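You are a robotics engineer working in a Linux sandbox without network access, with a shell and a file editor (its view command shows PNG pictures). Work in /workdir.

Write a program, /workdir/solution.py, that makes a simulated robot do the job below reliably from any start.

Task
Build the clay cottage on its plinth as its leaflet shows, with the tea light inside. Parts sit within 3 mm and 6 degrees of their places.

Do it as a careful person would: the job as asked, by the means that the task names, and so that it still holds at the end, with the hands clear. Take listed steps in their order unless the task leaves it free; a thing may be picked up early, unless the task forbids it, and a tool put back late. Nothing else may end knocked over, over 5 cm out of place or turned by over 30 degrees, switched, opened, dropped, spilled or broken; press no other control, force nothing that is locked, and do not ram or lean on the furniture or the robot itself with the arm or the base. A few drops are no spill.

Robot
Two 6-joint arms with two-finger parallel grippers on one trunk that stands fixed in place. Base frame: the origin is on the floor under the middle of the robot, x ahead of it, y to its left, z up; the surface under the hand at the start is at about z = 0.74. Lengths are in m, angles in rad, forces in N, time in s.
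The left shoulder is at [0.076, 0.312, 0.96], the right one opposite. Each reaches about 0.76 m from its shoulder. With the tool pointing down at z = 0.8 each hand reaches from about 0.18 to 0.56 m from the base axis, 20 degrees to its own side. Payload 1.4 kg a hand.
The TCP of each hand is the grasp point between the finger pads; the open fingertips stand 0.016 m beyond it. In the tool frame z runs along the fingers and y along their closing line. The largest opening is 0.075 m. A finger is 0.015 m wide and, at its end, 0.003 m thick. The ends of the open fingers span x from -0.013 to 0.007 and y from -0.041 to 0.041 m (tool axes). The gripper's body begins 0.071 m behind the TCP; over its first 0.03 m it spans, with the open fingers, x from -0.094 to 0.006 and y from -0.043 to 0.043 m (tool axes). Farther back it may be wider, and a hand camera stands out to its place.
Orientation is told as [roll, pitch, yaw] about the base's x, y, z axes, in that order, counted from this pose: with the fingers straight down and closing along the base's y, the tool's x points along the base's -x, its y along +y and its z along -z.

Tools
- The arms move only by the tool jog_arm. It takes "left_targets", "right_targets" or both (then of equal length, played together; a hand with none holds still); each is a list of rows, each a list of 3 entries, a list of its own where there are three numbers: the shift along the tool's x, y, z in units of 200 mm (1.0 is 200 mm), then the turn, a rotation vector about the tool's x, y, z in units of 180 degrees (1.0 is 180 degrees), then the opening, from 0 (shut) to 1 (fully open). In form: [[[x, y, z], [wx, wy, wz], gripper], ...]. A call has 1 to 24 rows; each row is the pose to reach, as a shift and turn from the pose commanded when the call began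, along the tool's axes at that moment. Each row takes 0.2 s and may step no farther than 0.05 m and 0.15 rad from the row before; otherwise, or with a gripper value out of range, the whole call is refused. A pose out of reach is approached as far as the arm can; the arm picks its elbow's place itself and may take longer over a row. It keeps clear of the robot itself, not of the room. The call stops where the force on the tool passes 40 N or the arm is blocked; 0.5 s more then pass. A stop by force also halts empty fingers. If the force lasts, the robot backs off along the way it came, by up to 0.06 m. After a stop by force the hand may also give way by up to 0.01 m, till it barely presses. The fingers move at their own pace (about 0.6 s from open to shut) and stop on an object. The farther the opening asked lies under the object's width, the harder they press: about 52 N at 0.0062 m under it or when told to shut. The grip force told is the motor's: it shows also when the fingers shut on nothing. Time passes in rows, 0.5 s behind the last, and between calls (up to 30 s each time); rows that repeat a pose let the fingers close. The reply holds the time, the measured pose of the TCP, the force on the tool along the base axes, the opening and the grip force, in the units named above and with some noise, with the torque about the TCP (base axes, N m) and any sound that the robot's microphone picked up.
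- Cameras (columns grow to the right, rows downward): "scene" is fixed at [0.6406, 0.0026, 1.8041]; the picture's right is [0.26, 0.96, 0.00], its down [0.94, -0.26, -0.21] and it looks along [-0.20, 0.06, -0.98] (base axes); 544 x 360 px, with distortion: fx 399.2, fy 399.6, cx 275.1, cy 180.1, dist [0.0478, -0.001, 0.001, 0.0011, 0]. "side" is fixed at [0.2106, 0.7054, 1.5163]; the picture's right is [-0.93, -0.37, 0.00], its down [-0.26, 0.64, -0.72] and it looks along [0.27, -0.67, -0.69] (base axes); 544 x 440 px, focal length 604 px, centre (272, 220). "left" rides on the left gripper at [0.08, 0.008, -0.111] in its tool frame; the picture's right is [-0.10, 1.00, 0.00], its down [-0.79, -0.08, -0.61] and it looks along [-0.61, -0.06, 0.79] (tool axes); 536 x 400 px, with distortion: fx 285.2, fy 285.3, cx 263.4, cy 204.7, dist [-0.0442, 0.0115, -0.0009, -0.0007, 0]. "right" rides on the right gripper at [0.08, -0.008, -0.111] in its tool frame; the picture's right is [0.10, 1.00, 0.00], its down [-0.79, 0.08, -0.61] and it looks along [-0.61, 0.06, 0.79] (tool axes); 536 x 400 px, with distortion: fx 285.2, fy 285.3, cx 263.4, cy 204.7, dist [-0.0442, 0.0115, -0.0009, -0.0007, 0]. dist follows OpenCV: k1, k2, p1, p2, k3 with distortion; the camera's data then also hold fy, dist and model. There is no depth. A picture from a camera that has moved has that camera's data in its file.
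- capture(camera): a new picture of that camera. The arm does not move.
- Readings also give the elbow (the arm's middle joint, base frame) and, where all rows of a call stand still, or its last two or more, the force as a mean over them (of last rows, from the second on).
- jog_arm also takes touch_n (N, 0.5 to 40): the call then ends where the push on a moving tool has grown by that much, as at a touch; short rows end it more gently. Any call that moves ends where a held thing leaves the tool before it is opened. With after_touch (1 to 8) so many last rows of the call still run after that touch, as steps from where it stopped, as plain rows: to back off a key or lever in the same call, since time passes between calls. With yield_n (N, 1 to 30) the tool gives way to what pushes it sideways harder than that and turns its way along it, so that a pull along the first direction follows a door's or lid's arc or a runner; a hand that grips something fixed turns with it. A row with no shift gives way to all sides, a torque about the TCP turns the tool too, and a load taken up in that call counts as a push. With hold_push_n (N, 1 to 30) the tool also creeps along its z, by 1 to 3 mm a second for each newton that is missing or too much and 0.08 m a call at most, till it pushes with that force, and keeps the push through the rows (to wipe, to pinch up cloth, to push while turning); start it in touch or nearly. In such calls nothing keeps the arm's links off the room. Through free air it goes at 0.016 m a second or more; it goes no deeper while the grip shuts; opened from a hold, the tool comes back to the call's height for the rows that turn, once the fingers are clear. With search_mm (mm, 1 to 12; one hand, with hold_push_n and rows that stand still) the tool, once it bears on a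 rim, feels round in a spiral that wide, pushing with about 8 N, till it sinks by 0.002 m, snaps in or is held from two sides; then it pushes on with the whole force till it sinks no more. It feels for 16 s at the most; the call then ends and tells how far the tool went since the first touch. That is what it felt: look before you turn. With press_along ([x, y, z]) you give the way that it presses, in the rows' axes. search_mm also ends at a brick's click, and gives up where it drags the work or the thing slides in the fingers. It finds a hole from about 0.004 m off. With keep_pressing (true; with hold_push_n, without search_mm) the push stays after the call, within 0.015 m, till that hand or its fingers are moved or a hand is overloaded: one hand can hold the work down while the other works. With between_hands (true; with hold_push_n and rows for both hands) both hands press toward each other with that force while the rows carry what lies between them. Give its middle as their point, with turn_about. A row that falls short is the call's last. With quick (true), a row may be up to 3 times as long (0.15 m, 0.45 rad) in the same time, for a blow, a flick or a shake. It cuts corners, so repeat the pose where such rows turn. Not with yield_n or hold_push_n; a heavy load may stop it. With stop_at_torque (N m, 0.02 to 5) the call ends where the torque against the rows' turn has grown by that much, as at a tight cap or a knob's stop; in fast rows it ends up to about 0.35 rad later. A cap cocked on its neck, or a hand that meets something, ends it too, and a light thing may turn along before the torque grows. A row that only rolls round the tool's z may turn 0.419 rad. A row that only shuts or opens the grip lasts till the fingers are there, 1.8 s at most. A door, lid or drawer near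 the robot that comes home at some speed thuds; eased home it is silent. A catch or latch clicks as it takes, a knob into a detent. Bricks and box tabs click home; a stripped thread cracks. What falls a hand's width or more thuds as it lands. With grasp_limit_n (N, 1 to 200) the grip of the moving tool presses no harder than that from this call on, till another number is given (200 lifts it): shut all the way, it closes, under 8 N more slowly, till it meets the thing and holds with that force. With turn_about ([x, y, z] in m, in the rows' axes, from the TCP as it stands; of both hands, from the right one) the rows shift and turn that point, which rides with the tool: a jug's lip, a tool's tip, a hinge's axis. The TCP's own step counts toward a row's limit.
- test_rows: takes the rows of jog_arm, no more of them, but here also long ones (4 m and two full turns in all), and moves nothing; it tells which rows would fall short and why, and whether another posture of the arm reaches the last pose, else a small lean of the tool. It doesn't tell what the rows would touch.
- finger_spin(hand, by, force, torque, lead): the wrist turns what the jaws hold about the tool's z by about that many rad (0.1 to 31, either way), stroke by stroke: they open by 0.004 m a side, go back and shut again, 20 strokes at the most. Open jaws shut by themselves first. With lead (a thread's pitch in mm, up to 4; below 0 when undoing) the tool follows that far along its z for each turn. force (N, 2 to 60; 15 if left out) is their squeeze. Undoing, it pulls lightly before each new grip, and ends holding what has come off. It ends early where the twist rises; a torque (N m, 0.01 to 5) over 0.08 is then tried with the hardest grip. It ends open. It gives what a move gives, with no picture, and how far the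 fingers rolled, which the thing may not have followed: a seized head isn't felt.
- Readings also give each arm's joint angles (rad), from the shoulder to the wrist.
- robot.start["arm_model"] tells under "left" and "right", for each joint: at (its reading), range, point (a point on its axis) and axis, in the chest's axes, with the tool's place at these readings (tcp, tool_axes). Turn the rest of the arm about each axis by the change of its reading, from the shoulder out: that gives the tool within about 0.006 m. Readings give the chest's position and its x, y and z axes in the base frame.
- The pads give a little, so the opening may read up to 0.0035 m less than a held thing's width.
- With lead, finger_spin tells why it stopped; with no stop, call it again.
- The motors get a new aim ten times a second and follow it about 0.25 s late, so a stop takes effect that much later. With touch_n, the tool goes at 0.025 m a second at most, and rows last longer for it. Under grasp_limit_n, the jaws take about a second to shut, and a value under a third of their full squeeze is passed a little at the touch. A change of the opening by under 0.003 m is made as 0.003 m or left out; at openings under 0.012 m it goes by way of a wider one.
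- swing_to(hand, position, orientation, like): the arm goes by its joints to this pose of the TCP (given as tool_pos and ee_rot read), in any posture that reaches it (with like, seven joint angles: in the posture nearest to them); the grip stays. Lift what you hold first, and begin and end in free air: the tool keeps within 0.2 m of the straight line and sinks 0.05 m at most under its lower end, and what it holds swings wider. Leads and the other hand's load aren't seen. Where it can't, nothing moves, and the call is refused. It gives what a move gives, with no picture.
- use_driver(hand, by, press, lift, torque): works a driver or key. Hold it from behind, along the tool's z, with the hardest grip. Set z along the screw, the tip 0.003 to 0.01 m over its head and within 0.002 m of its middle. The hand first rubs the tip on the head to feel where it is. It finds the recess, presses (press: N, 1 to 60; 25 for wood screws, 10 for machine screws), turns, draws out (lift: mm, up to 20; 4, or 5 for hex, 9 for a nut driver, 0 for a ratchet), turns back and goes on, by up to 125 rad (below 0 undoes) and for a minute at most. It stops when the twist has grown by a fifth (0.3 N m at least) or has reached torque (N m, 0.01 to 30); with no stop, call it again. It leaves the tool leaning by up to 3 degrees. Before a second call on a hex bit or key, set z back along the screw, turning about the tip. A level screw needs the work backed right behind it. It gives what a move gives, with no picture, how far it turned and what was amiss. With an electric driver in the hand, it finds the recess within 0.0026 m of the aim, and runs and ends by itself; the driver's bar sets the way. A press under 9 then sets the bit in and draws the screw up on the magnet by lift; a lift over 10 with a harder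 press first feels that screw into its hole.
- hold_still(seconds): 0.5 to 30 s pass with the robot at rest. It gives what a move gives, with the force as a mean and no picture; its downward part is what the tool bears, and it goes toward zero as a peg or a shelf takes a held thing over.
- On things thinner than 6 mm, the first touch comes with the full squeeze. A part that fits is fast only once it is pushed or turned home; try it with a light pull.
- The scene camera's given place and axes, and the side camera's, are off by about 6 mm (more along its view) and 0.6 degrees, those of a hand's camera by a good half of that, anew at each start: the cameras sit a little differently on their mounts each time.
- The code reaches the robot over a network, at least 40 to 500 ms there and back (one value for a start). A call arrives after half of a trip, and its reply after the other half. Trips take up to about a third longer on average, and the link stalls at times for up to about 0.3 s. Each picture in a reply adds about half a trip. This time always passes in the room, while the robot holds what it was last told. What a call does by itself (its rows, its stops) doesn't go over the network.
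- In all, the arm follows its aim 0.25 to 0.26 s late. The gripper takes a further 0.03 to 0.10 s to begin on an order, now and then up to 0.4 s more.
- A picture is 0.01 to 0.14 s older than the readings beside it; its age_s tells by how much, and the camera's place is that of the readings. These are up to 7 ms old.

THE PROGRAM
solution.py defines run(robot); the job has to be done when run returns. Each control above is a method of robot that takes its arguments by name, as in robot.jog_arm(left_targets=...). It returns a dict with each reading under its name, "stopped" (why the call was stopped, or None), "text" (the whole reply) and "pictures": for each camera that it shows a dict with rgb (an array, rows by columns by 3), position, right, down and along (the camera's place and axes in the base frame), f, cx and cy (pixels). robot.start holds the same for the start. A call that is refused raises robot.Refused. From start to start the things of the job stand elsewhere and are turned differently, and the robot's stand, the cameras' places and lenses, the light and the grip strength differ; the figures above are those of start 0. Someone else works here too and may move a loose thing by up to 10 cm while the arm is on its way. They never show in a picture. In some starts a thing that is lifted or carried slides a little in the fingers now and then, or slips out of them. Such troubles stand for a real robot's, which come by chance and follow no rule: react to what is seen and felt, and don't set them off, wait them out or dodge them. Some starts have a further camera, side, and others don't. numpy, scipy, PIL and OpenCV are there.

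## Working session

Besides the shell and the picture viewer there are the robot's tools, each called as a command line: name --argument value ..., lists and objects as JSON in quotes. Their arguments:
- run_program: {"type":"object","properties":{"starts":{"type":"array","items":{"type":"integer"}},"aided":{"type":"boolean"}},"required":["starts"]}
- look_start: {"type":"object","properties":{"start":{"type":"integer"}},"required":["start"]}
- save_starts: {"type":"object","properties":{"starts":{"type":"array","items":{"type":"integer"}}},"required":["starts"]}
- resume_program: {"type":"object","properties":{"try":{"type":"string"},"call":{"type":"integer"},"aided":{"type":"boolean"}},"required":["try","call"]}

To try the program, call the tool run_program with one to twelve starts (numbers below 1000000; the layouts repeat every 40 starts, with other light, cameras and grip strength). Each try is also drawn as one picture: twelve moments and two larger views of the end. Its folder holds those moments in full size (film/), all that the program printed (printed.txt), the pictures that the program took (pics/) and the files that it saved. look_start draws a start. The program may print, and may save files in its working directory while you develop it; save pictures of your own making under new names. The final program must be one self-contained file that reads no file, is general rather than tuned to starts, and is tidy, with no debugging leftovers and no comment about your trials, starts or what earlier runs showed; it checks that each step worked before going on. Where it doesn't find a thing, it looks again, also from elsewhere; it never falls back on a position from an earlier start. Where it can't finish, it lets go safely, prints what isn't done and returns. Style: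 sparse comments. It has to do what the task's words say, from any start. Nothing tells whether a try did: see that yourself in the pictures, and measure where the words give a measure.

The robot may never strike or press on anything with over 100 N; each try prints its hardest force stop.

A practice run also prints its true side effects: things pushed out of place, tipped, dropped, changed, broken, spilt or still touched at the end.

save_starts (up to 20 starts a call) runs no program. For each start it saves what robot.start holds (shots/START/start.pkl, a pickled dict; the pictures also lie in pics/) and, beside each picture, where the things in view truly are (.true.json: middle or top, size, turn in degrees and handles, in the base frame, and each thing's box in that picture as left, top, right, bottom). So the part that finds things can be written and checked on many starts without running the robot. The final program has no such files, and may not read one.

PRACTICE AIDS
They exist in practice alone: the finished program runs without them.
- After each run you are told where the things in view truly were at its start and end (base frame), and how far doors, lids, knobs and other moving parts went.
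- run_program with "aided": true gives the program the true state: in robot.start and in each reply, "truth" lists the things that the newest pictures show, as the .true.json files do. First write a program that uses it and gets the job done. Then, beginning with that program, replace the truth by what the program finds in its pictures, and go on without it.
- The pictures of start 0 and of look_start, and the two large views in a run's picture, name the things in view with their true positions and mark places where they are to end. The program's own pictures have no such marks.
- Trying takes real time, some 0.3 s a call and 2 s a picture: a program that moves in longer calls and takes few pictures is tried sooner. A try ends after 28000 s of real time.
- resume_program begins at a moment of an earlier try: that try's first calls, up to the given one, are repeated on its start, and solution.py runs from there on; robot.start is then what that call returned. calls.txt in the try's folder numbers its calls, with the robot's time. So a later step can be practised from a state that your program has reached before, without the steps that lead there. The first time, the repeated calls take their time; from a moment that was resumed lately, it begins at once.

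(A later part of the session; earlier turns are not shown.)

```bash
cd /workdir && cat src/c_kit.py src/d_world.py; cat dev_live.py; cat chk.py trees.py ed.py
```

```text
# ---------------------------------------------------------------- the robot and the kit

DARK, LAWN, WHITE, WOOD, TILE, BLUE, BROWN, FIR, LIME, STONE, FLAME, CREAM, CLOTH = range(13)


def gripper():
    rows = [(-68, -92, 4, 25), (-51, -92, 4, 24.5), (-47.4, -64.3, 4.18, 22.25), (-12.1, -28.55, 0.57, 7.5), (14.3, -5.75, -0.11, 2.79)]
    model = Model()
    for s in 1, -1:
        model.loft([(box(far, 6.05, s * (inner + 37.5), s * (outer + 37.5)), z) for z, far, inner, outer in rows], DARK)
    model.prism(box(-94, 6, -36, 36), -100, -60, DARK).done(2)
    model.skin = model.skin[(model.skin[:, 2] > -0.03) | (np.arange(len(model.skin)) % 3 == 0)]
    return model


@functools.lru_cache(maxsize=None)
def gripper_at(opening):
    """The fingers at an opening, which is given in tenths of a millimetre."""
    model = copy.copy(GRIPPER)
    shift = (FULL_OPENING - opening * MM / 10) / 2
    for name in 'verts', 'points', 'skin':
        points = getattr(GRIPPER, name).copy()
        points[:, 1] -= np.sign(points[:, 1]) * (np.abs(points[:, 1]) > 0.037) * shift
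        setattr(model, name, points)
    sides = [np.sign(GRIPPER.verts[solid, 1].sum().round(6)) for solid in GRIPPER.solids]
    model.hulls = [planes + np.outer(planes[:, 1], (0, 0, 0, side * shift)) for planes, side in zip(GRIPPER.hulls, sides)]
    return model


def blocks(*sides, model=None):
    model = model or Model()
    for x0, x1, y0, y1, z0, z1 in sides:
        model.prism(box(x0, x1, y0, y1), z0, z1, DARK)
    return model.done(100, 14)


def plinth():
    pockets = [(slot(0, 12, 76.8, 74), 8, slot(0, 12, 59.2, 56.4), [(circle(0, 12, 19.6, 32), 5)]),
               (slot(-16.5, -39.5, 7.8, 22.8), 8), (slot(66, -38, 52.8, 7.8), 8),
               (circle(-80, 34, 4.4, 14), 8), (circle(80, 27, 4.4, 14), 8)]
    model = Model().prism(rounded(108, 68, 40, 6), -14, 0, LAWN, pockets=pockets)
    for x, y in (4, -40.3), (9, -56.3):
        model.prism(circle(x, y, 8.25, 20, 0.73), -0.1, 0.15, WHITE)
    return model.done(2.5, 12)


def board(hx, hy, sockets):
    return Model().prism(rounded(hx, hy, 6, 3), -14.5, 0, WOOD, pockets=[(socket, 9) for socket in sockets]).done(3, 12)


def panes(z, size, bar):
    return [slot(a * (size + bar) / 2, z + b * (size + bar) / 2, size, size) for a in (-1, 1) for b in (-1, 1)]


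def gable(holes):
    outline = mirrored([(38, 0), (38, 45), (46, 48), (52.4, 56), (47.6, 59.3), (44.3, 55), (0, 86)])
    return Model().plate(outline, 8, WHITE, holes).done()


def fence():
    top = [(x + dx, z) for x in (22, 11, 0, -11, -22) for dx, z in [(4, 24.7), (4, 30), (0, 34), (-4, 30), (-4, 24.7)]]
    return Model().plate([(-26, 0), (26, 0)] + top, 7, BROWN, [slot(x, 16, 3, 9) for x in (-16.5, -5.5, 5.5, 16.5)]).done()


def roof():
    model = Model().prism(box(-24.2, 24.2, -44, 44), 1, 8.2, TILE).prism(box(-17, 13, -26, 26), 0, 1, TILE)
    return model.plate([(-15.1, 8.2), (11.8, 8.2), (3.8, 22.4)], 20, WHITE).done()


def ridge():
    model = Model().prism(rounded(11, 44, 2.5, 2), 9, 21.2, TILE, pockets=[(circle(0, 0, 3.3, 14), 8)])
    return model.prism(box(-2.9, 2.9, -26.4, 26.4), 0, 9, TILE).done()


def on_peg(radius, length, mat):
    return Model().lathe([(radius - 1, 0), (radius, 1.2), (radius, length)], mat, 12)


GRIPPER = gripper()
WRIST = blocks((-96, 7, -48, 48, -100, -66), (-100, -8, -40, 40, -210, -100), (-8, 76, -14, 14, -128, -110),
               model=Model().plate([(69, -117), (88, -104), (99, -118), (82, -133)], 50, DARK))
LIMBS = {1: blocks((-40, 40, -45, 45, -40, 300)), 2: blocks((-95, 30, -40, 40, -35, 270)), 3: blocks((-35, 35, -42, 42, -35, 100))}
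STAND = blocks((-100, 130, -420, 420, 800, 900), (0, 120, 240, 360, 900, 1030), (0, 120, -360, -240, 900, 1030))
TRUNK = blocks((-100, 168, -420, 420, 790, 1070))

MODELS = {
    'plinth': plinth(),
    'slotted board': board(98, 73, [slot(52 * a, y, length, 9.4) for a in (-1, 1) for y, length in [(55, 79), (0, 59)]]
                           + [slot(-52, -55, 55, 8.4), slot(52, -55, 25, 8.4)]),
    'peg board': board(95, 50, [slot(-66.7, 0, 8.4, 56), circle(-19.5, 0, 3.6, 12), circle(25, 0, 4.5, 12), circle(70, 0, 4.5, 12)]),
    'tea light': Model().lathe([(19, 0), (19, 16.5)], CREAM, 32).lathe([(1.5, 16.5), (4.3, 25.4), (0.6, 35.6)], FLAME, 10).done(),
    'doorway gable': gable([[(-10.3, 10), (10.3, 10)] + arc(0, 38.9, 10.3, 0, 180, 8), circle(0, 64.8, 5.5, 14)]),
    'window gable': gable(panes(40.3, 11.8, 3)),
    'wall': Model().plate(box(-28, 28, 0, 55), 8, WHITE, panes(32.5, 10, 2.5)).done(),
    'fence': fence(),
    'door': Model().plate([(-11, 0), (11, 0)] + arc(0, 34, 11, 0, 180, 10), 7, BLUE, [circle(0, 34, 3.4, 12)]).done(),
    'roof': roof(),
    'ridge': ridge(),
    'chimney': on_peg(3.1, 8.2, STONE).lathe([(8.6, 8.2), (8.6, 27)], STONE).lathe([(9.5, 27), (9.5, 32)], TILE, holes=[circle(0, 0, 5.1)]).done(),
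    'poplar': on_peg(4, 16, BROWN).lathe([(7, 16), (12, 23), (12.4, 45), (11.3, 52), (8.7, 62), (2.8, 72)], FIR).done(),
    'round tree': on_peg(4, 13.5, BROWN).lathe([(10, 13.5), (15.8, 20), (16.2, 31.5), (15.3, 36.7), (6.4, 44)], LIME, 24).done(),
}

# Where the boards hold their parts.
STORE = {
    'slotted board': {'doorway gable': spot(-52, 55, -9), 'window gable': spot(52, 55, -9), 'wall 1': spot(-52, 0, -9),
                      'wall 2': spot(52, 0, -9), 'fence': spot(-52, -55, -9), 'door': spot(52, -55, -9)},
    'peg board': {'ridge': spot(-66.6, 0, -9), 'chimney': spot(-19.5, 0, -8), 'poplar': spot(25, 0, -10.5), 'round tree': spot(70, 0, -10)},
}

# The leaflet's steps, with each part's possible places on the plinth.
SLOPE = spot(0, 0, 78) @ pose(R=ry(35 * DEG)) @ spot(29.8, 0, -1)
ON_RIDGE = spot(0, 0, 13)
PLACES = {
    'tea light': [spot(0, 12, -5)],
    'doorway gable': [spot(0, -20.6, -8)],
    'window gable': [spot(0, 44.6, -8)],
    'wall': [spot(x, 12, -8, 90) for x in (-34, 34)],
    'fence': [spot(66, -38, -8)],
    'door': [spot(-16.5, -39.5, -8, 90)],
    'roof': [spot(0, 12, 0, yaw) @ SLOPE for yaw in (0, 180)],
    'ridge': [spot(0, 12, 71.8)],
    'chimney': [spot(0, 12, 71.8) @ ON_RIDGE],
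    'poplar': [spot(-80, 34, -8)],
    'round tree': [spot(80, 27, -8)],
}
STEPS = [('tea light',), ('doorway gable', 'window gable'), ('wall 1', 'wall 2'), ('fence', 'door'),
         ('roof 1', 'roof 2'), ('ridge',), ('chimney',), ('poplar', 'round tree')]
PARTS = [name for step in STEPS for name in step]
PLATES = 'doorway gable', 'window gable', 'wall', 'fence', 'door'
ROUND = 'tea light', 'chimney', 'poplar', 'round tree'


# ---------------------------------------------------------------- what is known, and how well

def spread(shift, angle):
    """Six standard deviations from millimetres and degrees, each one number or three."""
    return np.r_[np.ones(3) * shift * MM, np.ones(3) * angle * DEG]


class Filter:
    """The joint covariance of all errors. Each owner folds corrections into its own values."""

    def __init__(self):
        self.P = np.zeros((0, 0))
        self.owners = []

    def allot(self, owner, sd):
        first = len(self.P)
        self.P = np.pad(self.P, (0, len(sd)))
        self.P[first:, first:] = np.diag(np.square(sd))
        self.owners.append(owner)
        return slice(first, len(self.P))

    def fade(self, at, keep, sd):
        self.P[at] *= np.reshape(keep, (-1, 1))
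        self.P[:, at] *= keep
        self.P[at, at] += np.diag(np.square(sd))

    def update(self, D, information, pull):
        PD = self.P @ D.T
        gain = PD @ np.linalg.inv(np.eye(len(D)) + information @ D @ PD)
        self.P -= gain @ information @ PD.T
        self.P = (self.P + self.P.T) / 2
        step = gain @ pull
        for owner in self.owners:
            owner.correct(step[owner.at])

    def state(self):
        return self.P.copy(), [dict(vars(owner)) for owner in self.owners]

    def restore(self, state):
        self.P = state[0].copy()
        for owner, values in zip(self.owners, state[1]):
            vars(owner).update(values)


class Frame:
    """A camera or a body, placed relative to what carries it."""

    def __init__(self, filter, name, model=None):
        self.filter, self.name, self.model = filter, name, model
        self.kind = name.rstrip(' 12')
        self.parent = self.local = self.last_seen = None
        self.at = filter.allot(self, np.zeros(6))

    @property
    def known(self):
        return self.local is not None and (self.parent is None or self.parent.known)

    @property
    def T(self):
        return self.local if self.parent is None else self.parent.T @ self.local

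    @property
    def root(self):
        return self.parent.root if isinstance(self.parent, Frame) else self

    def jacobian(self):
        J = np.zeros((6, len(self.filter.P))) if self.parent is None else self.parent.jacobian()
        J[:, self.at] += adjoint(self.T)
        return J

    def correct(self, step):
        if self.local is not None:
            self.local = self.local @ exp(step)

    def put(self, parent, local, sd):
        self.parent, self.local = parent, local
        self.filter.fade(self.at, 0, np.zeros(6))
        self.loosen(sd)

    def lose(self):
        self.last_seen = self.T[:3, 3] if self.known else self.last_seen
        self.parent = self.local = None

    def hand_to(self, parent, sd):
        self.put(parent, self.T if parent is None else inv(parent.T) @ self.T, sd)

    def loosen(self, sd):
        """Adds doubt along the frame's own axes, or along those of the tool that holds it."""
        A = (adjoint(inv(self.local)) if self.model and isinstance(self.parent, Tool) else np.eye(6)) * sd
        if self.kind in ROUND:
            A[5] = 0
        self.filter.P[self.at, self.at] += A @ A.T

    def seen_at(self, T, camera, sd):
        D = adjoint(inv(self.T)) @ (self.jacobian() - camera.jacobian())
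        self.filter.update(D, np.diag(sd ** -2), log(inv(self.T) @ T) / sd ** 2)


class Tool:
    """Where a hand truly is: each joint's reading plus a learnt error and a wandering slack."""

    # Per joint: offset, two terms of the angle, sag under load, play under load, play by direction, slack.
    PRIOR = np.array([[30] * 6, [20, 25, 20, 20, 15, 10], [15, 15, 15, 10, 10, 5], [0, 2, 3, 10, 10, 5],
                      [0, 0, 0, 5, 4, 5], [3, 1, 1, 2, 2, 2], [2, 2, 2.5, 3, 3, 3]]) * 1e-3
    USUAL = np.array([0.2, 0.6, 1.4, 1.1, 1.57, 0])
    USUAL_LOAD = np.array([0, 9.0, 6.0, 0, 0, 0])
    known = True

    def __init__(self, filter, s, reading):
        self.filter, self.s = filter, s
        self.errors = np.zeros_like(self.PRIOR)
        self.at = filter.allot(self, self.PRIOR.ravel())
        self.reading, self.direction = reading, np.zeros(6)
        self.read(reading)

    def terms(self, q, direction):
        load = gravity_torques(self.s, links(self.s, q))
        return np.array([np.ones(6), np.sin(q - self.USUAL), 1 - np.cos(q - self.USUAL), load - self.USUAL_LOAD,
                         np.tanh(load / 0.05), direction, np.ones(6)])

    def read(self, reading):
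        travel = reading - self.reading
        keep = np.exp(-np.abs(travel) / 0.15 - norm(travel) / 0.6 - 0.02)
        self.errors = np.r_[self.errors[:-1], self.errors[-1:] * keep]
        self.filter.fade(slice(self.at.stop - 6, self.at.stop), keep, self.PRIOR[-1] * np.sqrt(1 - keep ** 2))
        self.direction = np.clip(self.direction + travel / 0.005, -1, 1)
        self.reading, self.basis = reading, self.terms(reading, self.direction)
        self.correct(0 * self.PRIOR.ravel())

    def correct(self, step):
        self.errors = self.errors + step.reshape(-1, 6)
        self.q = self.reading + (self.errors * self.basis).sum(0)
        *self.joints, self.T = links(self.s, self.q)

    def jacobian(self):
        axes = np.array([F[:3, :3] @ axis for F, axis in zip(self.joints, joint_axes(self.s))])
        screws = np.c_[np.cross([F[:3, 3] for F in self.joints], axes), axes].T
        J = np.zeros((6, len(self.filter.P)))
        J[:, self.at] = (screws[:, None] * self.basis).reshape(6, -1)
        return J

    def loosen(self, times=3):
        self.filter.fade(slice(self.at.stop - 6, self.at.stop), 1, times * self.PRIOR[-1])

    def solve(self, T):
        """True joint angles for poses, and how far their readings would stay from any limit."""
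        q = solve_joints(self.s, T)
        read = q - self.errors[0] - self.errors[1] * np.sin(q - self.USUAL) - self.errors[2] * (1 - np.cos(q - self.USUAL))
        bend = np.minimum(q, read)[..., 2] - CRANK
        return q, np.minimum(np.minimum(read - LOWER, UPPER - read).min(-1), np.minimum(bend - 0.24, np.sin(read[..., 4]) - 0.3))

    def readings_for(self, postures):
        """What the joints will read as they truly pass through these postures."""
        errors, last, direction, readings = self.errors.copy(), self.q, self.direction, []
        for q in postures:
            errors[-1] *= np.exp(-np.abs(q - last) / 0.15 - norm(q - last) / 0.6)
            direction, last = np.clip(direction + (q - last) / 0.005, -1, 1), q
            readings.append(q - (errors * self.terms(q - self.q + self.reading, direction)).sum(0))
        return np.array(readings)


import pickle,time,traceback
np.set_printoptions(precision=1,suppress=True,linewidth=250)
_F=[None];_S=[];_N=[3];_T=[0];_TR=[None];_J=[None]
def say(*a):
    if _F[0] is None: _F[0]=open('log.txt','w')
    print('%4.0f'%_T[0],*a,file=_F[0],flush=True)
def mmdeg(T): return '[%s]'%' '.join('%.1f'%v for v in log(T)*[1e3,1e3,1e3,57.3,57.3,57.3])
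SHORT={'slotted board':'SB','peg board':'PB','plinth':'PL','tea light':'tea','doorway gable':'gD','window gable':'gW','wall 1':'w1','wall 2':'w2','roof 1':'r1','roof 2':'r2','round tree':'rnd','chimney':'chi','poplar':'pop','fence':'fen','ridge':'rid'}
def sn(b): return SHORT.get(b.name,b.name)
def near_place(w,p):
    pl=[w.plinth.T@a@S for a in PLACES[p.kind] for S in symmetry(p.kind)]
    E=min((inv(T)@p.T for T in pl),key=lambda E:norm(log(E)*[30,30,10,1,1,1]))
    return E
class _R:
    def __init__(s,r): s.r=r;s.start=r.start;s.Refused=r.Refused
    def capture(s,**k):
        r=s.r.capture(**k);_N[0]+=1;_TR[0]=r.get('truth');return r
    def __getattr__(s,n):
        def f(**k):
            try: r=getattr(s.r,n)(**k)
            except s.Refused as e: say('REFUSED',str(e)[:200]);raise
            _T[0]=r.get('t',_T[0]);s.last=r
            if r.get('stopped') or any(x in r['text'] for x in('reach','left the','slip','sound','heard','thud','click','crack')): say('TEXT',r.get('stopped'),[l for l in r['text'].splitlines() if not l.startswith(('left_','right_','chest','t:'))])
            return r
        return f
def _state(w):
    nm=lambda o:None if o is None else o.name if isinstance(o,Frame) else 'tool%d'%o.s
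    return dict(P=np.float32(w.filter.P),frames={o.name+str(k):(nm(o.parent),o.local) for k,o in enumerate(w.filter.owners) if isinstance(o,Frame)},
      tools=[{k:v for k,v in vars(h.tool).items() if k!='filter'} for h in w.hands],hands=[(h.opening,nm(h.held),getattr(h.camera,'cloth',None)) for h in w.hands],top=w.top)
_look=World.look
def look(w,hand=None,focus=()):
    st=_state(w);t0=time.process_time();before={b:(b.parent,b.local) for b in w.things.values() if b.known};v=_look(w,hand,focus)
    _S.append(dict(n=_N[0],side=hand.side if hand else 'scene',before=st,after={k:x for k,x in _state(w).items() if k!='P'},truth=_TR[0],focus=[getattr(b,'name',None) for b in focus]))
    j=_J[0];focus=[b for b in v.found if b is j.focus or b is j.focus.parent or b is w.plinth or (not v.found[b].good and v.found[b].edges>=100)]
    out=['%s:%d/%.2f/%.2f'%(sn(b),v.found[b].edges,v.found[b].fit,v.found[b].fill) for b in focus]
    for b,(par,loc) in before.items():
        d=log(inv(loc)@b.local)
        if norm(d[:3])>0.0015 or norm(d[3:])>0.035: out.append('MOVED %s%s'%(sn(b),mmdeg(inv(loc)@b.local)))
    p=j.focus;e=''
    if p.known and p.name in PARTS and w.plinth.known and norm(near_place(w,p)[:3,3])<0.1: e='at'+mmdeg(near_place(w,p))
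    elif p.known and j.plan and not j.plan.hand.held and hand is j.plan.hand: e='to'+mmdeg(inv(p.T@j.plan.take)@hand.T)
    f='lag%s'%(difference(hand.read_pose(),hand.order)[:3]*1e3) if j.plan and hand is j.plan.hand else ''
    say('  #%d'%_N[0],hand.side[0].upper() if hand else 'S',e,f,*out)
    return v
World.look=look
def _wrap(name,before=None,after=None):
    g=getattr(Job,name)
    def h(j,*a,**k):
        if before: before(j,*a)
        try: r=g(j,*a,**k)
        except Trouble as t:
            if not hasattr(t,'said'): t.said=1;say('TROUBLE in',name,t)
            raise
        if after: after(j,r,*a)
        return r
    setattr(Job,name,h)
def _pit(T): return round(np.arcsin(-T[2,0])*57.3)
def _grasp(j,p,plan,*a):
    j.focus,j.plan=p,plan;say('GRASP',p.name,plan.hand.side,'cost %.1f pitch %d'%(plan.cost,_pit(p.T@plan.take)),(p.T[:3,3]*1e3).round(),'take',(plan.take[:3,3]*1e3).round())
def _loc(j,t): j.focus,j.plan=t,None;say('LOCATE',t.name,t.known)
_wrap('grasp',_grasp,lambda j,r,p,plan,*a:say('  gripped %.1f of %.1f'%(plan.hand.opening*1e3,plan.width*1e3)))
_wrap('locate',_loc,lambda j,r,t:say('  found',t.name,(t.T[:3,3]*1e3).round(),round(heading(t.T)*57.3)))
_wrap('place',lambda j,p,plan:(setattr(j,'focus',p),setattr(j,'plan',plan),say('PLACE',p.name,'in hand',mmdeg(plan.take@p.local),'pitch',_pit(plan.base.T@plan.leave@plan.take))),lambda j,r,p,plan:say('DONE',p.name,mmdeg(near_place(j.world,p)),j.seated(p)))
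_wrap('slide',lambda j,t,by:say('SLIDE',t.name,(t.T[:2,3]*1e3).round(),round(heading(t.T)*57.3),'by',(by[:2]*1e3).round(),round(by[5]*57.3)))
_wrap('fetch',lambda j,p:(setattr(j,'focus',p),say('FETCH',p.name,(p.T[:3,3]*1e3).round())))
_wrap('station',lambda j,p,plan:(setattr(j,'focus',p),setattr(j,'plan',None)))
_wrap('rest_plan',lambda j,p,*a:say('REST',p.name))
_wrap('relay_plan',lambda j,p,*a:say('RELAY',p.name))
_sg=Hand.set_grip;_go=Hand.go
def set_grip(h,o):
    j=_J[0];p=j.focus;T0=h.T;R=(p.T[:3,:3] if p.known else np.eye(3)).T;mid=[]
    def go(h,*a,**k): r=_go(h,*a,**k);mid.append(h.T);return r
    Hand.go=go
    try: _sg(h,o)
    finally: Hand.go=_go
    say('  SHUT' if o==0 else '  OPEN',sn(p),R@(mid[0]-T0)[:3,3]*1e3,R@(h.T-mid[0])[:3,3]*1e3)
Hand.set_grip=set_grip
_dr=Job.drag
def drag(j,h,t,by):
    _p=Hand.pressing;tr=[];T0=t.T
    def pr(h,T,p,f): tr.append('%.0f/%.1f/z%.1f'%(norm((t.T-T0)[:2,3])*1e3,norm(f[:2]),(h.T-T)[2,3]*1e3));return _p(h,T,p,f)
    Hand.pressing=pr
    try: _dr(j,h,t,by)
    finally: Hand.pressing=_p;say('  DRAG',*tr)
Job.drag=drag
_wrap('insert',lambda j,p,plan,g:(say('INSERT',p.name,g.hover.z),setattr(j,'n0',_N[0])),lambda j,r,p,plan,g:say('IN',sn(p),g.hover.z,(_N[0]-j.n0)//4))
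_wrap('straighten',lambda j,p,n:(setattr(j,'focus',p),setattr(j,'plan',None),say('STRAIGHTEN',p.name,mmdeg(near_place(j.world,p)))),lambda j,r,p,n:say('  straightened',r,mmdeg(near_place(j.world,p))))
_wrap('review',lambda j:(setattr(j,'plan',None),say('REVIEW')),lambda j,r:[say('  final',p.name,mmdeg(near_place(j.world,p))) for p in j.parts if p.known])
def _corner(j):
    p,plan,g,place,side=j.feel;E=inv(plan.base.T@plan.leave)@p.T;c=lead(p.kind,g.hover,side)[1];d=side.T@(app(E,c)-c)*1e3;r=side.T@log(E)[3:]*57.3*np.linalg.det(side)
    return '(%.1f %.1f %.1f t%.1f l%.1f)'%(*d,r[1],-r[0])
_fi=Job.feel_in
def feel_in(j,p,plan,g,place,sides):
    j.feel=(p,plan,g,place,sides);j.trail=[];P0=j.plinth.T
    try: _fi(j,p,plan,g,place,sides)
    finally: say('  FEEL',sn(p),'%d/%d'%(np.arctan2(sides[1,0],sides[0,0])*57.3,np.linalg.det(sides).round()),*j.trail,'seen',_corner(j) if p.known else '','pl %.1f'%(norm((j.plinth.T-P0)[:2,3])*1e3));j.feel=None
Job.feel_in=feel_in;Job.feel=None
_fo=Hand.follow
def follow(h,postures,step):
    j=_J[0];log_=j.feel and step==0.004
    if log_ and not j.trail: j.trail.append(_corner(j))
    r=_fo(h,postures,step)
    if log_: j.trail.append(_corner(j))
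    return r
Hand.follow=follow
_wrap('advance');_wrap('recover')
_init=Job.__init__
def init(j,robot): _init(j,robot);_J[0]=j;j.focus,j.plan=j.plinth,None
Job.__init__=init
_run=run
def run(robot):
    t0=time.time()
    try: _run(_R(robot))
    except Exception: say(traceback.format_exc());print(traceback.format_exc()[-300:])
    j=_J[0];say('END real %.0f cpu %.0f'%(time.time()-t0,time.process_time()),[p.name for p in j.parts if not j.seated(p)])
    pickle.dump(_S,open('log.pkl','wb'))
# chk.py RUNS : true end errors (aided logs)
exec(open('/workdir/errs.py').read().split("if __name__")[0])
for d in sorted(sum([glob.glob('/workdir/runs/'+a+'*') for a in sys.argv[1:]],[])):
    S=pickle.load(open(d+'/log.pkl','rb'));last={}
    for e in S[-8:]:
        names={x['name'] for x in e['truth'] or []}
        for n in names:
            l=[x for x in e['truth'] if x['name']==n]
            if len(l)>=len(last.get(n,[])): last[n]=l
    pl=last['cottage plinth'][0];out=[]
    for kind in PLACES:
        V=MODELS[kind].verts;m=(V.min(0)+V.max(0))/2
        for t in last.get(TN.get(kind,kind),[]):
            c=rz(pl['yaw']*DEG).T@(np.array(t['centre'])-pl['centre'])+(0,0,-0.007)
            def mid(P): W=app(P,V);return (W.min(0)+W.max(0))/2
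            g=min((c-app(P,m) for P in PLACES[kind]),key=norm)*1e3
            out.append('%s %.1f/%d'%(kind[:3],norm(g) if kind!='roof' else g[1],t['tilt']))
    print(d[-11:],' '.join(out))
exec(open('/workdir/errs.py').read().split("if __name__")[0])
for d in sorted(sum([glob.glob('/workdir/runs/'+a+'*') for a in sys.argv[1:]],[])):
    S=pickle.load(open(d+'/log.pkl','rb'));pl=None;print(d[-11:])
    for i,e in enumerate(S):
        pl=next((x for x in e['truth'] or [] if x['name']=='cottage plinth'),pl)
        for h in e['after']['hands']:
            if h[1] in('poplar','round tree') and pl:
                fr,T=poses(e['after'])
                if fr[h[1]][0]!='tool%d'%SIGN[e['side']]: continue
                P,B=T(h[1]),T('plinth');t=[x for x in e['truth'] if x['name']==TN.get(h[1],h[1])]
                if not t: continue
                V=MODELS[h[1]].verts;m=(V.min(0)+V.max(0))/2;pc=PLACES[h[1]][0][:3,3]
                b=(app(inv(B)@P,m)-m-pc)*1e3;tt=(rz(pl['yaw']*DEG).T@(np.array(t[0]['centre'])-pl['centre'])+(0,0,-0.007)-m-pc)*1e3
                foot=(app(inv(B)@P,(0,0,0))-pc)*1e3
                if b[2]<15 and norm(b[:2])<10: print(' ',e['n'],h[1][:3],'bel',b,'foot',foot[:2],'true',tt,'tilt',t[0]['tilt'],'err',b-tt,'cam',(inv(B)@T(e['side']))[:3,2]*10)
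def sub(f,a,b,n=1):
    s=open(f).read();assert s.count(a)>=1,(f,a);open(f,'w').write(s.replace(a,b) if n==0 else s.replace(a,b,n))
def cut(f,a,b,new):
    s=open(f).read();i=s.index(a);k=s.index(b,i) if b else len(s);open(f,'w').write(s[:i]+new+s[k:])
```

```bash
cd /workdir && ls runs | tail -14; for s in 24 30; do d=$(ls -d runs/025*_$s 2>/dev/null || ls -d runs/025*$s); echo == $d; awk '/GRASP round tree/{f=1} f' $d/log.txt | cut -c1-230 | head -60; done
```

```text
024_start18
024_start20
025_start23
025_start24
025_start25
025_start26
025_start27
025_start29
025_start30
025_start31
025_start32
025_start33
025_start34
025_start35
== runs/025_start24
1523 GRASP round tree right cost 1.1 pitch 36 [ 285. -265.  746.] take [ 4. -0. 32.]
1546   #245 R to[-48.0 -7.8 -65.8 0.5 0.3 -0.7] lag[ 2.2 -0.7  1.5] PL:223/0.90/1.00 PB:190/0.99/1.00 rnd:115/0.96/1.00
1550   #246 R to[-26.8 -2.2 -38.2 0.2 -0.1 -0.1] lag[0.6 0.  3.1] PL:142/0.93/1.00 PB:215/0.95/1.00 rnd:105/0.83/0.99
1552   #247 R to[-12.8 -0.4 -18.7 2.2 1.4 -1.4] lag[1.9 0.  2.6] PL:88/0.98/1.00 PB:185/0.99/1.00 w2:139/0.53/0.45 rnd:99/0.73/1.00 MOVED rnd[-1.4 -1.3 0.4 -2.4 1.2 0.0]
1555   #248 R to[0.7 1.5 -1.3 0.2 -0.1 -0.3] lag[-2.5 -0.1  0.9] PL:81/0.96/1.00 PB:168/0.90/1.00 rnd:91/0.73/0.99
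1557   #249 R to[0.7 0.1 -1.3 0.2 -0.2 0.0] lag[-1.6 -1.   1.1] PL:68/0.99/1.00 PB:162/0.93/1.00 rnd:90/0.72/0.99
1560   SHUT rnd [0.  0.  0.2] [-0.1  0.3  0.1]
1560   gripped 30.8 of 32.0
1564   #250 R  lag[-0.5 -0.6 -3. ] PL:381/0.95/1.00 rnd:68/0.86/0.96 MOVED rnd[0.1 0.1 -0.4 0.4 -2.8 0.0]
1564 PLACE round tree in hand [-1.0 0.1 -1.4 0.4 -3.0 0.0] pitch 37
1572   #251 L  
1572   #252 R  lag[-0.5 -2.7  1.9] PL:168/0.82/0.99 rnd:70/0.82/0.92
1572   #253 L  
1572   #254 R  lag[-0.5 -2.7  1.9] PL:168/0.89/1.00 rnd:69/0.81/0.92
1592   #255 L   PL:490/0.92/0.99 rnd:57/0.67/1.00
1600   #256 L at[-1.4 -0.6 23.1 -0.1 0.2 -0.1]  PL:471/0.90/1.00 rnd:47/0.20/0.82
1600   #257 R at[2.2 -1.2 21.4 -0.3 -0.4 0.1]  PL:312/0.84/1.00 rnd:70/0.71/0.93
1600 INSERT round tree 12
1606   #258 L at[-1.2 -1.9 13.3 -13.5 0.2 -0.1]  PL:474/0.90/0.99 rnd:23/0.41/0.93
1606   #259 R at[1.0 -2.3 12.7 -13.7 -0.1 -0.0]  PL:284/0.84/1.00 rnd:70/0.49/0.92
1622   #260 L at[-3.5 0.6 1.8 0.2 0.6 0.5]  PL:466/0.90/0.99
1622   #261 R at[-1.0 0.3 0.7 -0.1 0.4 0.6]  PL:246/0.81/1.00 rnd:56/0.26/0.86
1622   FEEL rnd 180/-1 (-1.1 -2.3 12.0 t0.1 l13.7) (-0.0 1.7 6.3 t0.3 l13.8) (2.7 0.0 5.4 t-0.4 l0.2) (3.3 -0.3 1.0 t-0.6 l-0.1) seen (1.1 0.3 0.7 t-0.4 l0.1) pl 0.1
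1622 IN rnd 12 1
1627   OPEN rnd [-0.3  0.3  0.1] [-0.4  0.3  0.3]
1631   #262 L at[0.6 -0.1 0.1 0.2 0.2 0.6]  PL:471/0.91/0.99 rnd:74/0.88/1.00
1631   #263 R at[1.1 0.2 -0.1 -0.3 0.4 0.6]  PL:185/0.90/1.00 w2:155/0.53/0.97 rnd:110/0.74/1.00
1631 DONE round tree [1.1 0.2 -0.1 -0.3 0.4 0.6] True
1667 GRASP poplar left cost 0.8 pitch 30 [ 292. -220.  746.] take [-3. -1. 43.]
1676   #264 L to[-30.8 -4.4 -58.6 -0.0 0.5 -0.2] lag[-2.1  0.8  2.6] PB:101/0.98/1.00 pop:120/0.92/0.99
1678   #265 L to[-21.1 -3.5 -38.6 -0.2 0.1 0.2] lag[-1.7 -0.9  5.2] PB:107/1.00/1.00 pop:122/0.93/0.97
1680   #266 L to[-8.2 -1.3 -18.5 -0.3 0.3 0.1] lag[-1.7 -0.4  4.1] PB:113/0.99/1.00 pop:118/0.91/0.97
1682   #267 L to[1.4 0.8 -1.7 -0.1 -0.0 -0.1] lag[-0.  -0.6  6. ] PB:115/0.98/1.00 pop:113/0.86/0.96
1684   #268 L to[1.5 0.9 -1.1 -0.1 -0.0 -0.0] lag[0.8 1.2 3. ] PB:115/0.98/1.00 pop:113/0.82/0.93
1686   #269 L to[0.6 0.1 -0.8 0.0 -0.1 -0.2] lag[1.4 0.6 3.5] PB:113/0.98/1.00 pop:114/0.82/0.95
1690   SHUT pop [2.  3.1 4.2] [ 0.7 -0.8 -2. ]
1690   gripped 23.3 of 24.5
1694   #270 L  lag[-1.8  0.3 -2.1] pop:87/0.93/0.98
1694 PLACE poplar in hand [-1.6 -1.2 -1.8 -0.8 -0.3 0.0] pitch 31
1702   #271 R  
1702   #272 L  lag[-1.5 -0.5  0.9] PL:145/0.97/1.00 pop:65/0.91/1.00
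1702   #273 R  
1702   #274 L  lag[-1.5 -0.4  0.9] PL:149/0.95/1.00 pop:65/0.93/0.99
1718   #275 R   PL:227/0.79/1.00 pop:53/0.91/0.97
1725   #276 R at[2.3 -1.4 22.0 -0.4 -0.0 -0.0]  PL:183/0.86/1.00 pop:40/0.82/0.83
1725   #277 L at[2.1 -1.5 22.7 -0.1 -0.1 -0.0]  PL:273/0.90/1.00 pop:86/0.73/0.96
1725 INSERT poplar 12
1730   #278 R at[-1.0 1.3 11.6 12.5 4.7 0.1]  PL:207/0.76/1.00 pop:51/0.80/0.96
1730   #279 L at[-1.3 0.5 12.2 12.8 4.8 0.2]  PL:263/0.93/1.00 pop:89/0.89/0.97
1741   #280 R at[-0.2 0.1 0.4 -0.0 0.2 -0.1]  PL:194/0.79/1.00 pop:39/0.72/0.86
1741   #281 L at[-0.9 -0.1 0.6 0.1 0.3 0.0]  PL:233/0.84/1.00 pop:73/0.66/0.98
1741   FEEL pop 20/-1 (-1.1 -1.0 11.4 t0.1 l13.7) (-0.7 1.1 4.0 t0.3 l13.9) (0.4 1.2 0.2 t-0.1 l0.0) (0.1 0.3 -0.4 t-0.1 l0.0) seen (-0.9 -0.2 0.6 t0.2 l0.2) pl 0.1
1741 IN pop 12 1
1746   OPEN pop [-0.6  1.1  0.2] [ 0.1 -0.8 -0.4]
1749   #282 R at[-0.3 0.2 -0.0 -0.5 -0.2 0.0]  PL:194/0.81/1.00 pop:109/0.84/0.96
1749   #283 L at[-0.4 0.1 0.1 -0.1 0.0 0.0]  PL:169/0.96/1.00 pop:119/0.88/1.00
1749 DONE poplar [-0.4 0.1 0.1 -0.1 0.0 0.0] True
1749 REVIEW
1749   #284 L at[-0.5 0.1 0.2 -0.1 0.1 0.0]  PL:173/0.95/1.00 pop:116/0.91/1.00
1764   #285 R at[-0.5 0.1 0.1 -0.1 0.0 0.0]  PL:250/0.88/1.00 pop:103/0.88/0.97
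== runs/025_start30
1440 GRASP round tree left cost 1.0 pitch 38 [ 309. -252.  745.] take [-4.  0. 32.]
1447   #272 L to[-49.3 -0.7 -68.0 0.0 0.2 0.1] lag[1.8 2.7 4.8] PB:41/1.00/1.00 rnd:97/0.95/1.00
1449   #273 L to[-27.3 0.4 -36.2 -0.1 0.1 0.2] lag[ 1.8 -0.5  6.3] PB:82/0.98/1.00 rnd:104/0.77/1.00
1451   #274 L to[-13.9 1.2 -17.6 0.1 -0.1 0.1] lag[ 3.5 -1.   6.1] PB:92/0.99/1.00 rnd:99/0.76/1.00
1452   #275 L to[1.2 1.5 -0.3 -0.3 0.2 0.0] lag[ 2.3 -0.6  4.9] PB:105/0.99/1.00 rnd:96/0.70/0.99
1455   SHUT rnd [0.2 0.  0.7] [ 1.4 -0.   1.1]
1455   gripped 31.1 of 32.0
1458   #276 L  lag[ 0.4  2.  -5.8] rnd:68/0.64/0.98 MOVED rnd[3.4 0.1 0.4 -0.1 -0.4 -0.0]
1458 PLACE round tree in hand [2.9 0.1 -1.0 -0.1 -0.3 0.0] pitch 38
1466   #277 R  
1466   #278 L  lag[0.8 1.1 0.5] PL:190/0.97/1.00 rnd:72/0.83/0.98 MOVED rnd[-0.8 -3.3 -1.1 -5.5 7.1 0.2]
1466   #279 R  
1466   #280 L  lag[0.8 1.  0.5] PL:189/0.97/1.00 rnd:72/0.82/0.99
1478   #281 R   PL:150/0.90/1.00 rnd:69/0.44/0.95
1484   #282 R at[1.0 1.6 21.9 -0.1 -0.2 0.1]  PL:151/0.89/1.00
1484   #283 L at[0.4 2.3 22.2 -0.2 -0.1 0.0]  PL:295/0.88/1.00 rnd:73/0.86/1.00
1484 INSERT round tree 12
1487   #284 R at[0.2 1.1 12.8 14.0 -0.1 0.0]  PL:154/0.92/1.00
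1487   #285 L at[-0.5 1.9 13.7 13.9 -0.2 0.1]  PL:281/0.83/1.00 rnd:72/0.81/0.98
1496   #286 R at[0.8 -0.8 0.1 -0.0 -0.3 -0.1]  PL:153/0.91/1.00
1496   #287 L at[2.7 -0.0 -0.2 0.1 -1.1 -0.3]  PL:246/0.77/1.00 rnd:55/0.71/0.98
1496   FEEL rnd 0/-1 (-0.5 -2.0 13.0 t-0.2 l13.9) (1.3 1.5 6.2 t-0.5 l14.1) (0.3 2.4 0.1 t-0.3 l-0.2) (0.6 1.9 -1.2 t-0.2 l-0.2) seen (2.7 0.0 -0.2 t-1.1 l0.1) pl 0.0
1496 IN rnd 12 1
1500   OPEN rnd [ 0.1 -0.1  0.6] [-0. -0. -0.]
1503   #288 R at[0.0 0.0 0.0 0.0 0.0 -0.3]  PL:154/0.93/1.00
1503   #289 L at[-1.1 0.1 -0.4 -0.1 -0.5 -0.3]  PL:183/0.95/1.00 rnd:100/0.80/1.00
1503 DONE round tree [-1.1 0.1 -0.4 -0.1 -0.5 -0.3] True
1503 REVIEW
1518   #290 R at[-1.1 0.1 -0.4 -0.1 -0.5 -0.3]  PL:188/0.77/1.00 rnd:63/0.47/0.97
1539   #291 L at[-1.5 0.2 -0.3 -0.2 -0.6 -0.3]  PL:372/0.82/1.00 rnd:96/0.58/1.00
1552   #292 L at[-1.5 -0.3 -0.3 0.5 -0.6 -0.3]  PL:364/0.92/1.00 rnd:96/0.60/1.00
1571   #293 R at[-1.5 -0.2 -0.3 0.5 -0.6 -0.3]  PL:368/0.83/1.00
1571   final tea light [0.2 0.7 0.6 -0.3 -0.4 0.1]
1571   final doorway gable [-0.1 -0.3 -0.2 -0.1 0.0 0.2]
1571   final window gable [-0.0 0.1 0.0 0.2 0.1 -0.1]
1571   final wall 1 [0.4 0.1 -0.8 0.1 -0.2 -0.1]
1571   final wall 2 [0.1 0.1 -0.6 0.7 -0.1 0.4]
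1571   final fence [-0.0 0.1 -0.0 -0.0 0.0 -0.4]
1571   final door [-0.3 0.5 -0.8 0.2 0.7 0.6]
1571   final roof 1 [0.0 0.3 0.1 0.1 0.2 0.1]
1571   final roof 2 [0.2 -0.1 -0.1 0.2 -0.1 -0.3]
1571   final ridge [-0.9 0.2 -0.3 -0.0 -0.2 0.1]
1571   final chimney [1.0 0.7 -0.5 0.0 -0.4 -0.3]
1571   final poplar [0.4 -0.1 0.2 -0.0 0.1 0.1]
1571   final round tree [-1.5 -0.2 -0.3 0.5 -0.6 -0.3]
1585 END real 2838 cpu 437 []
```

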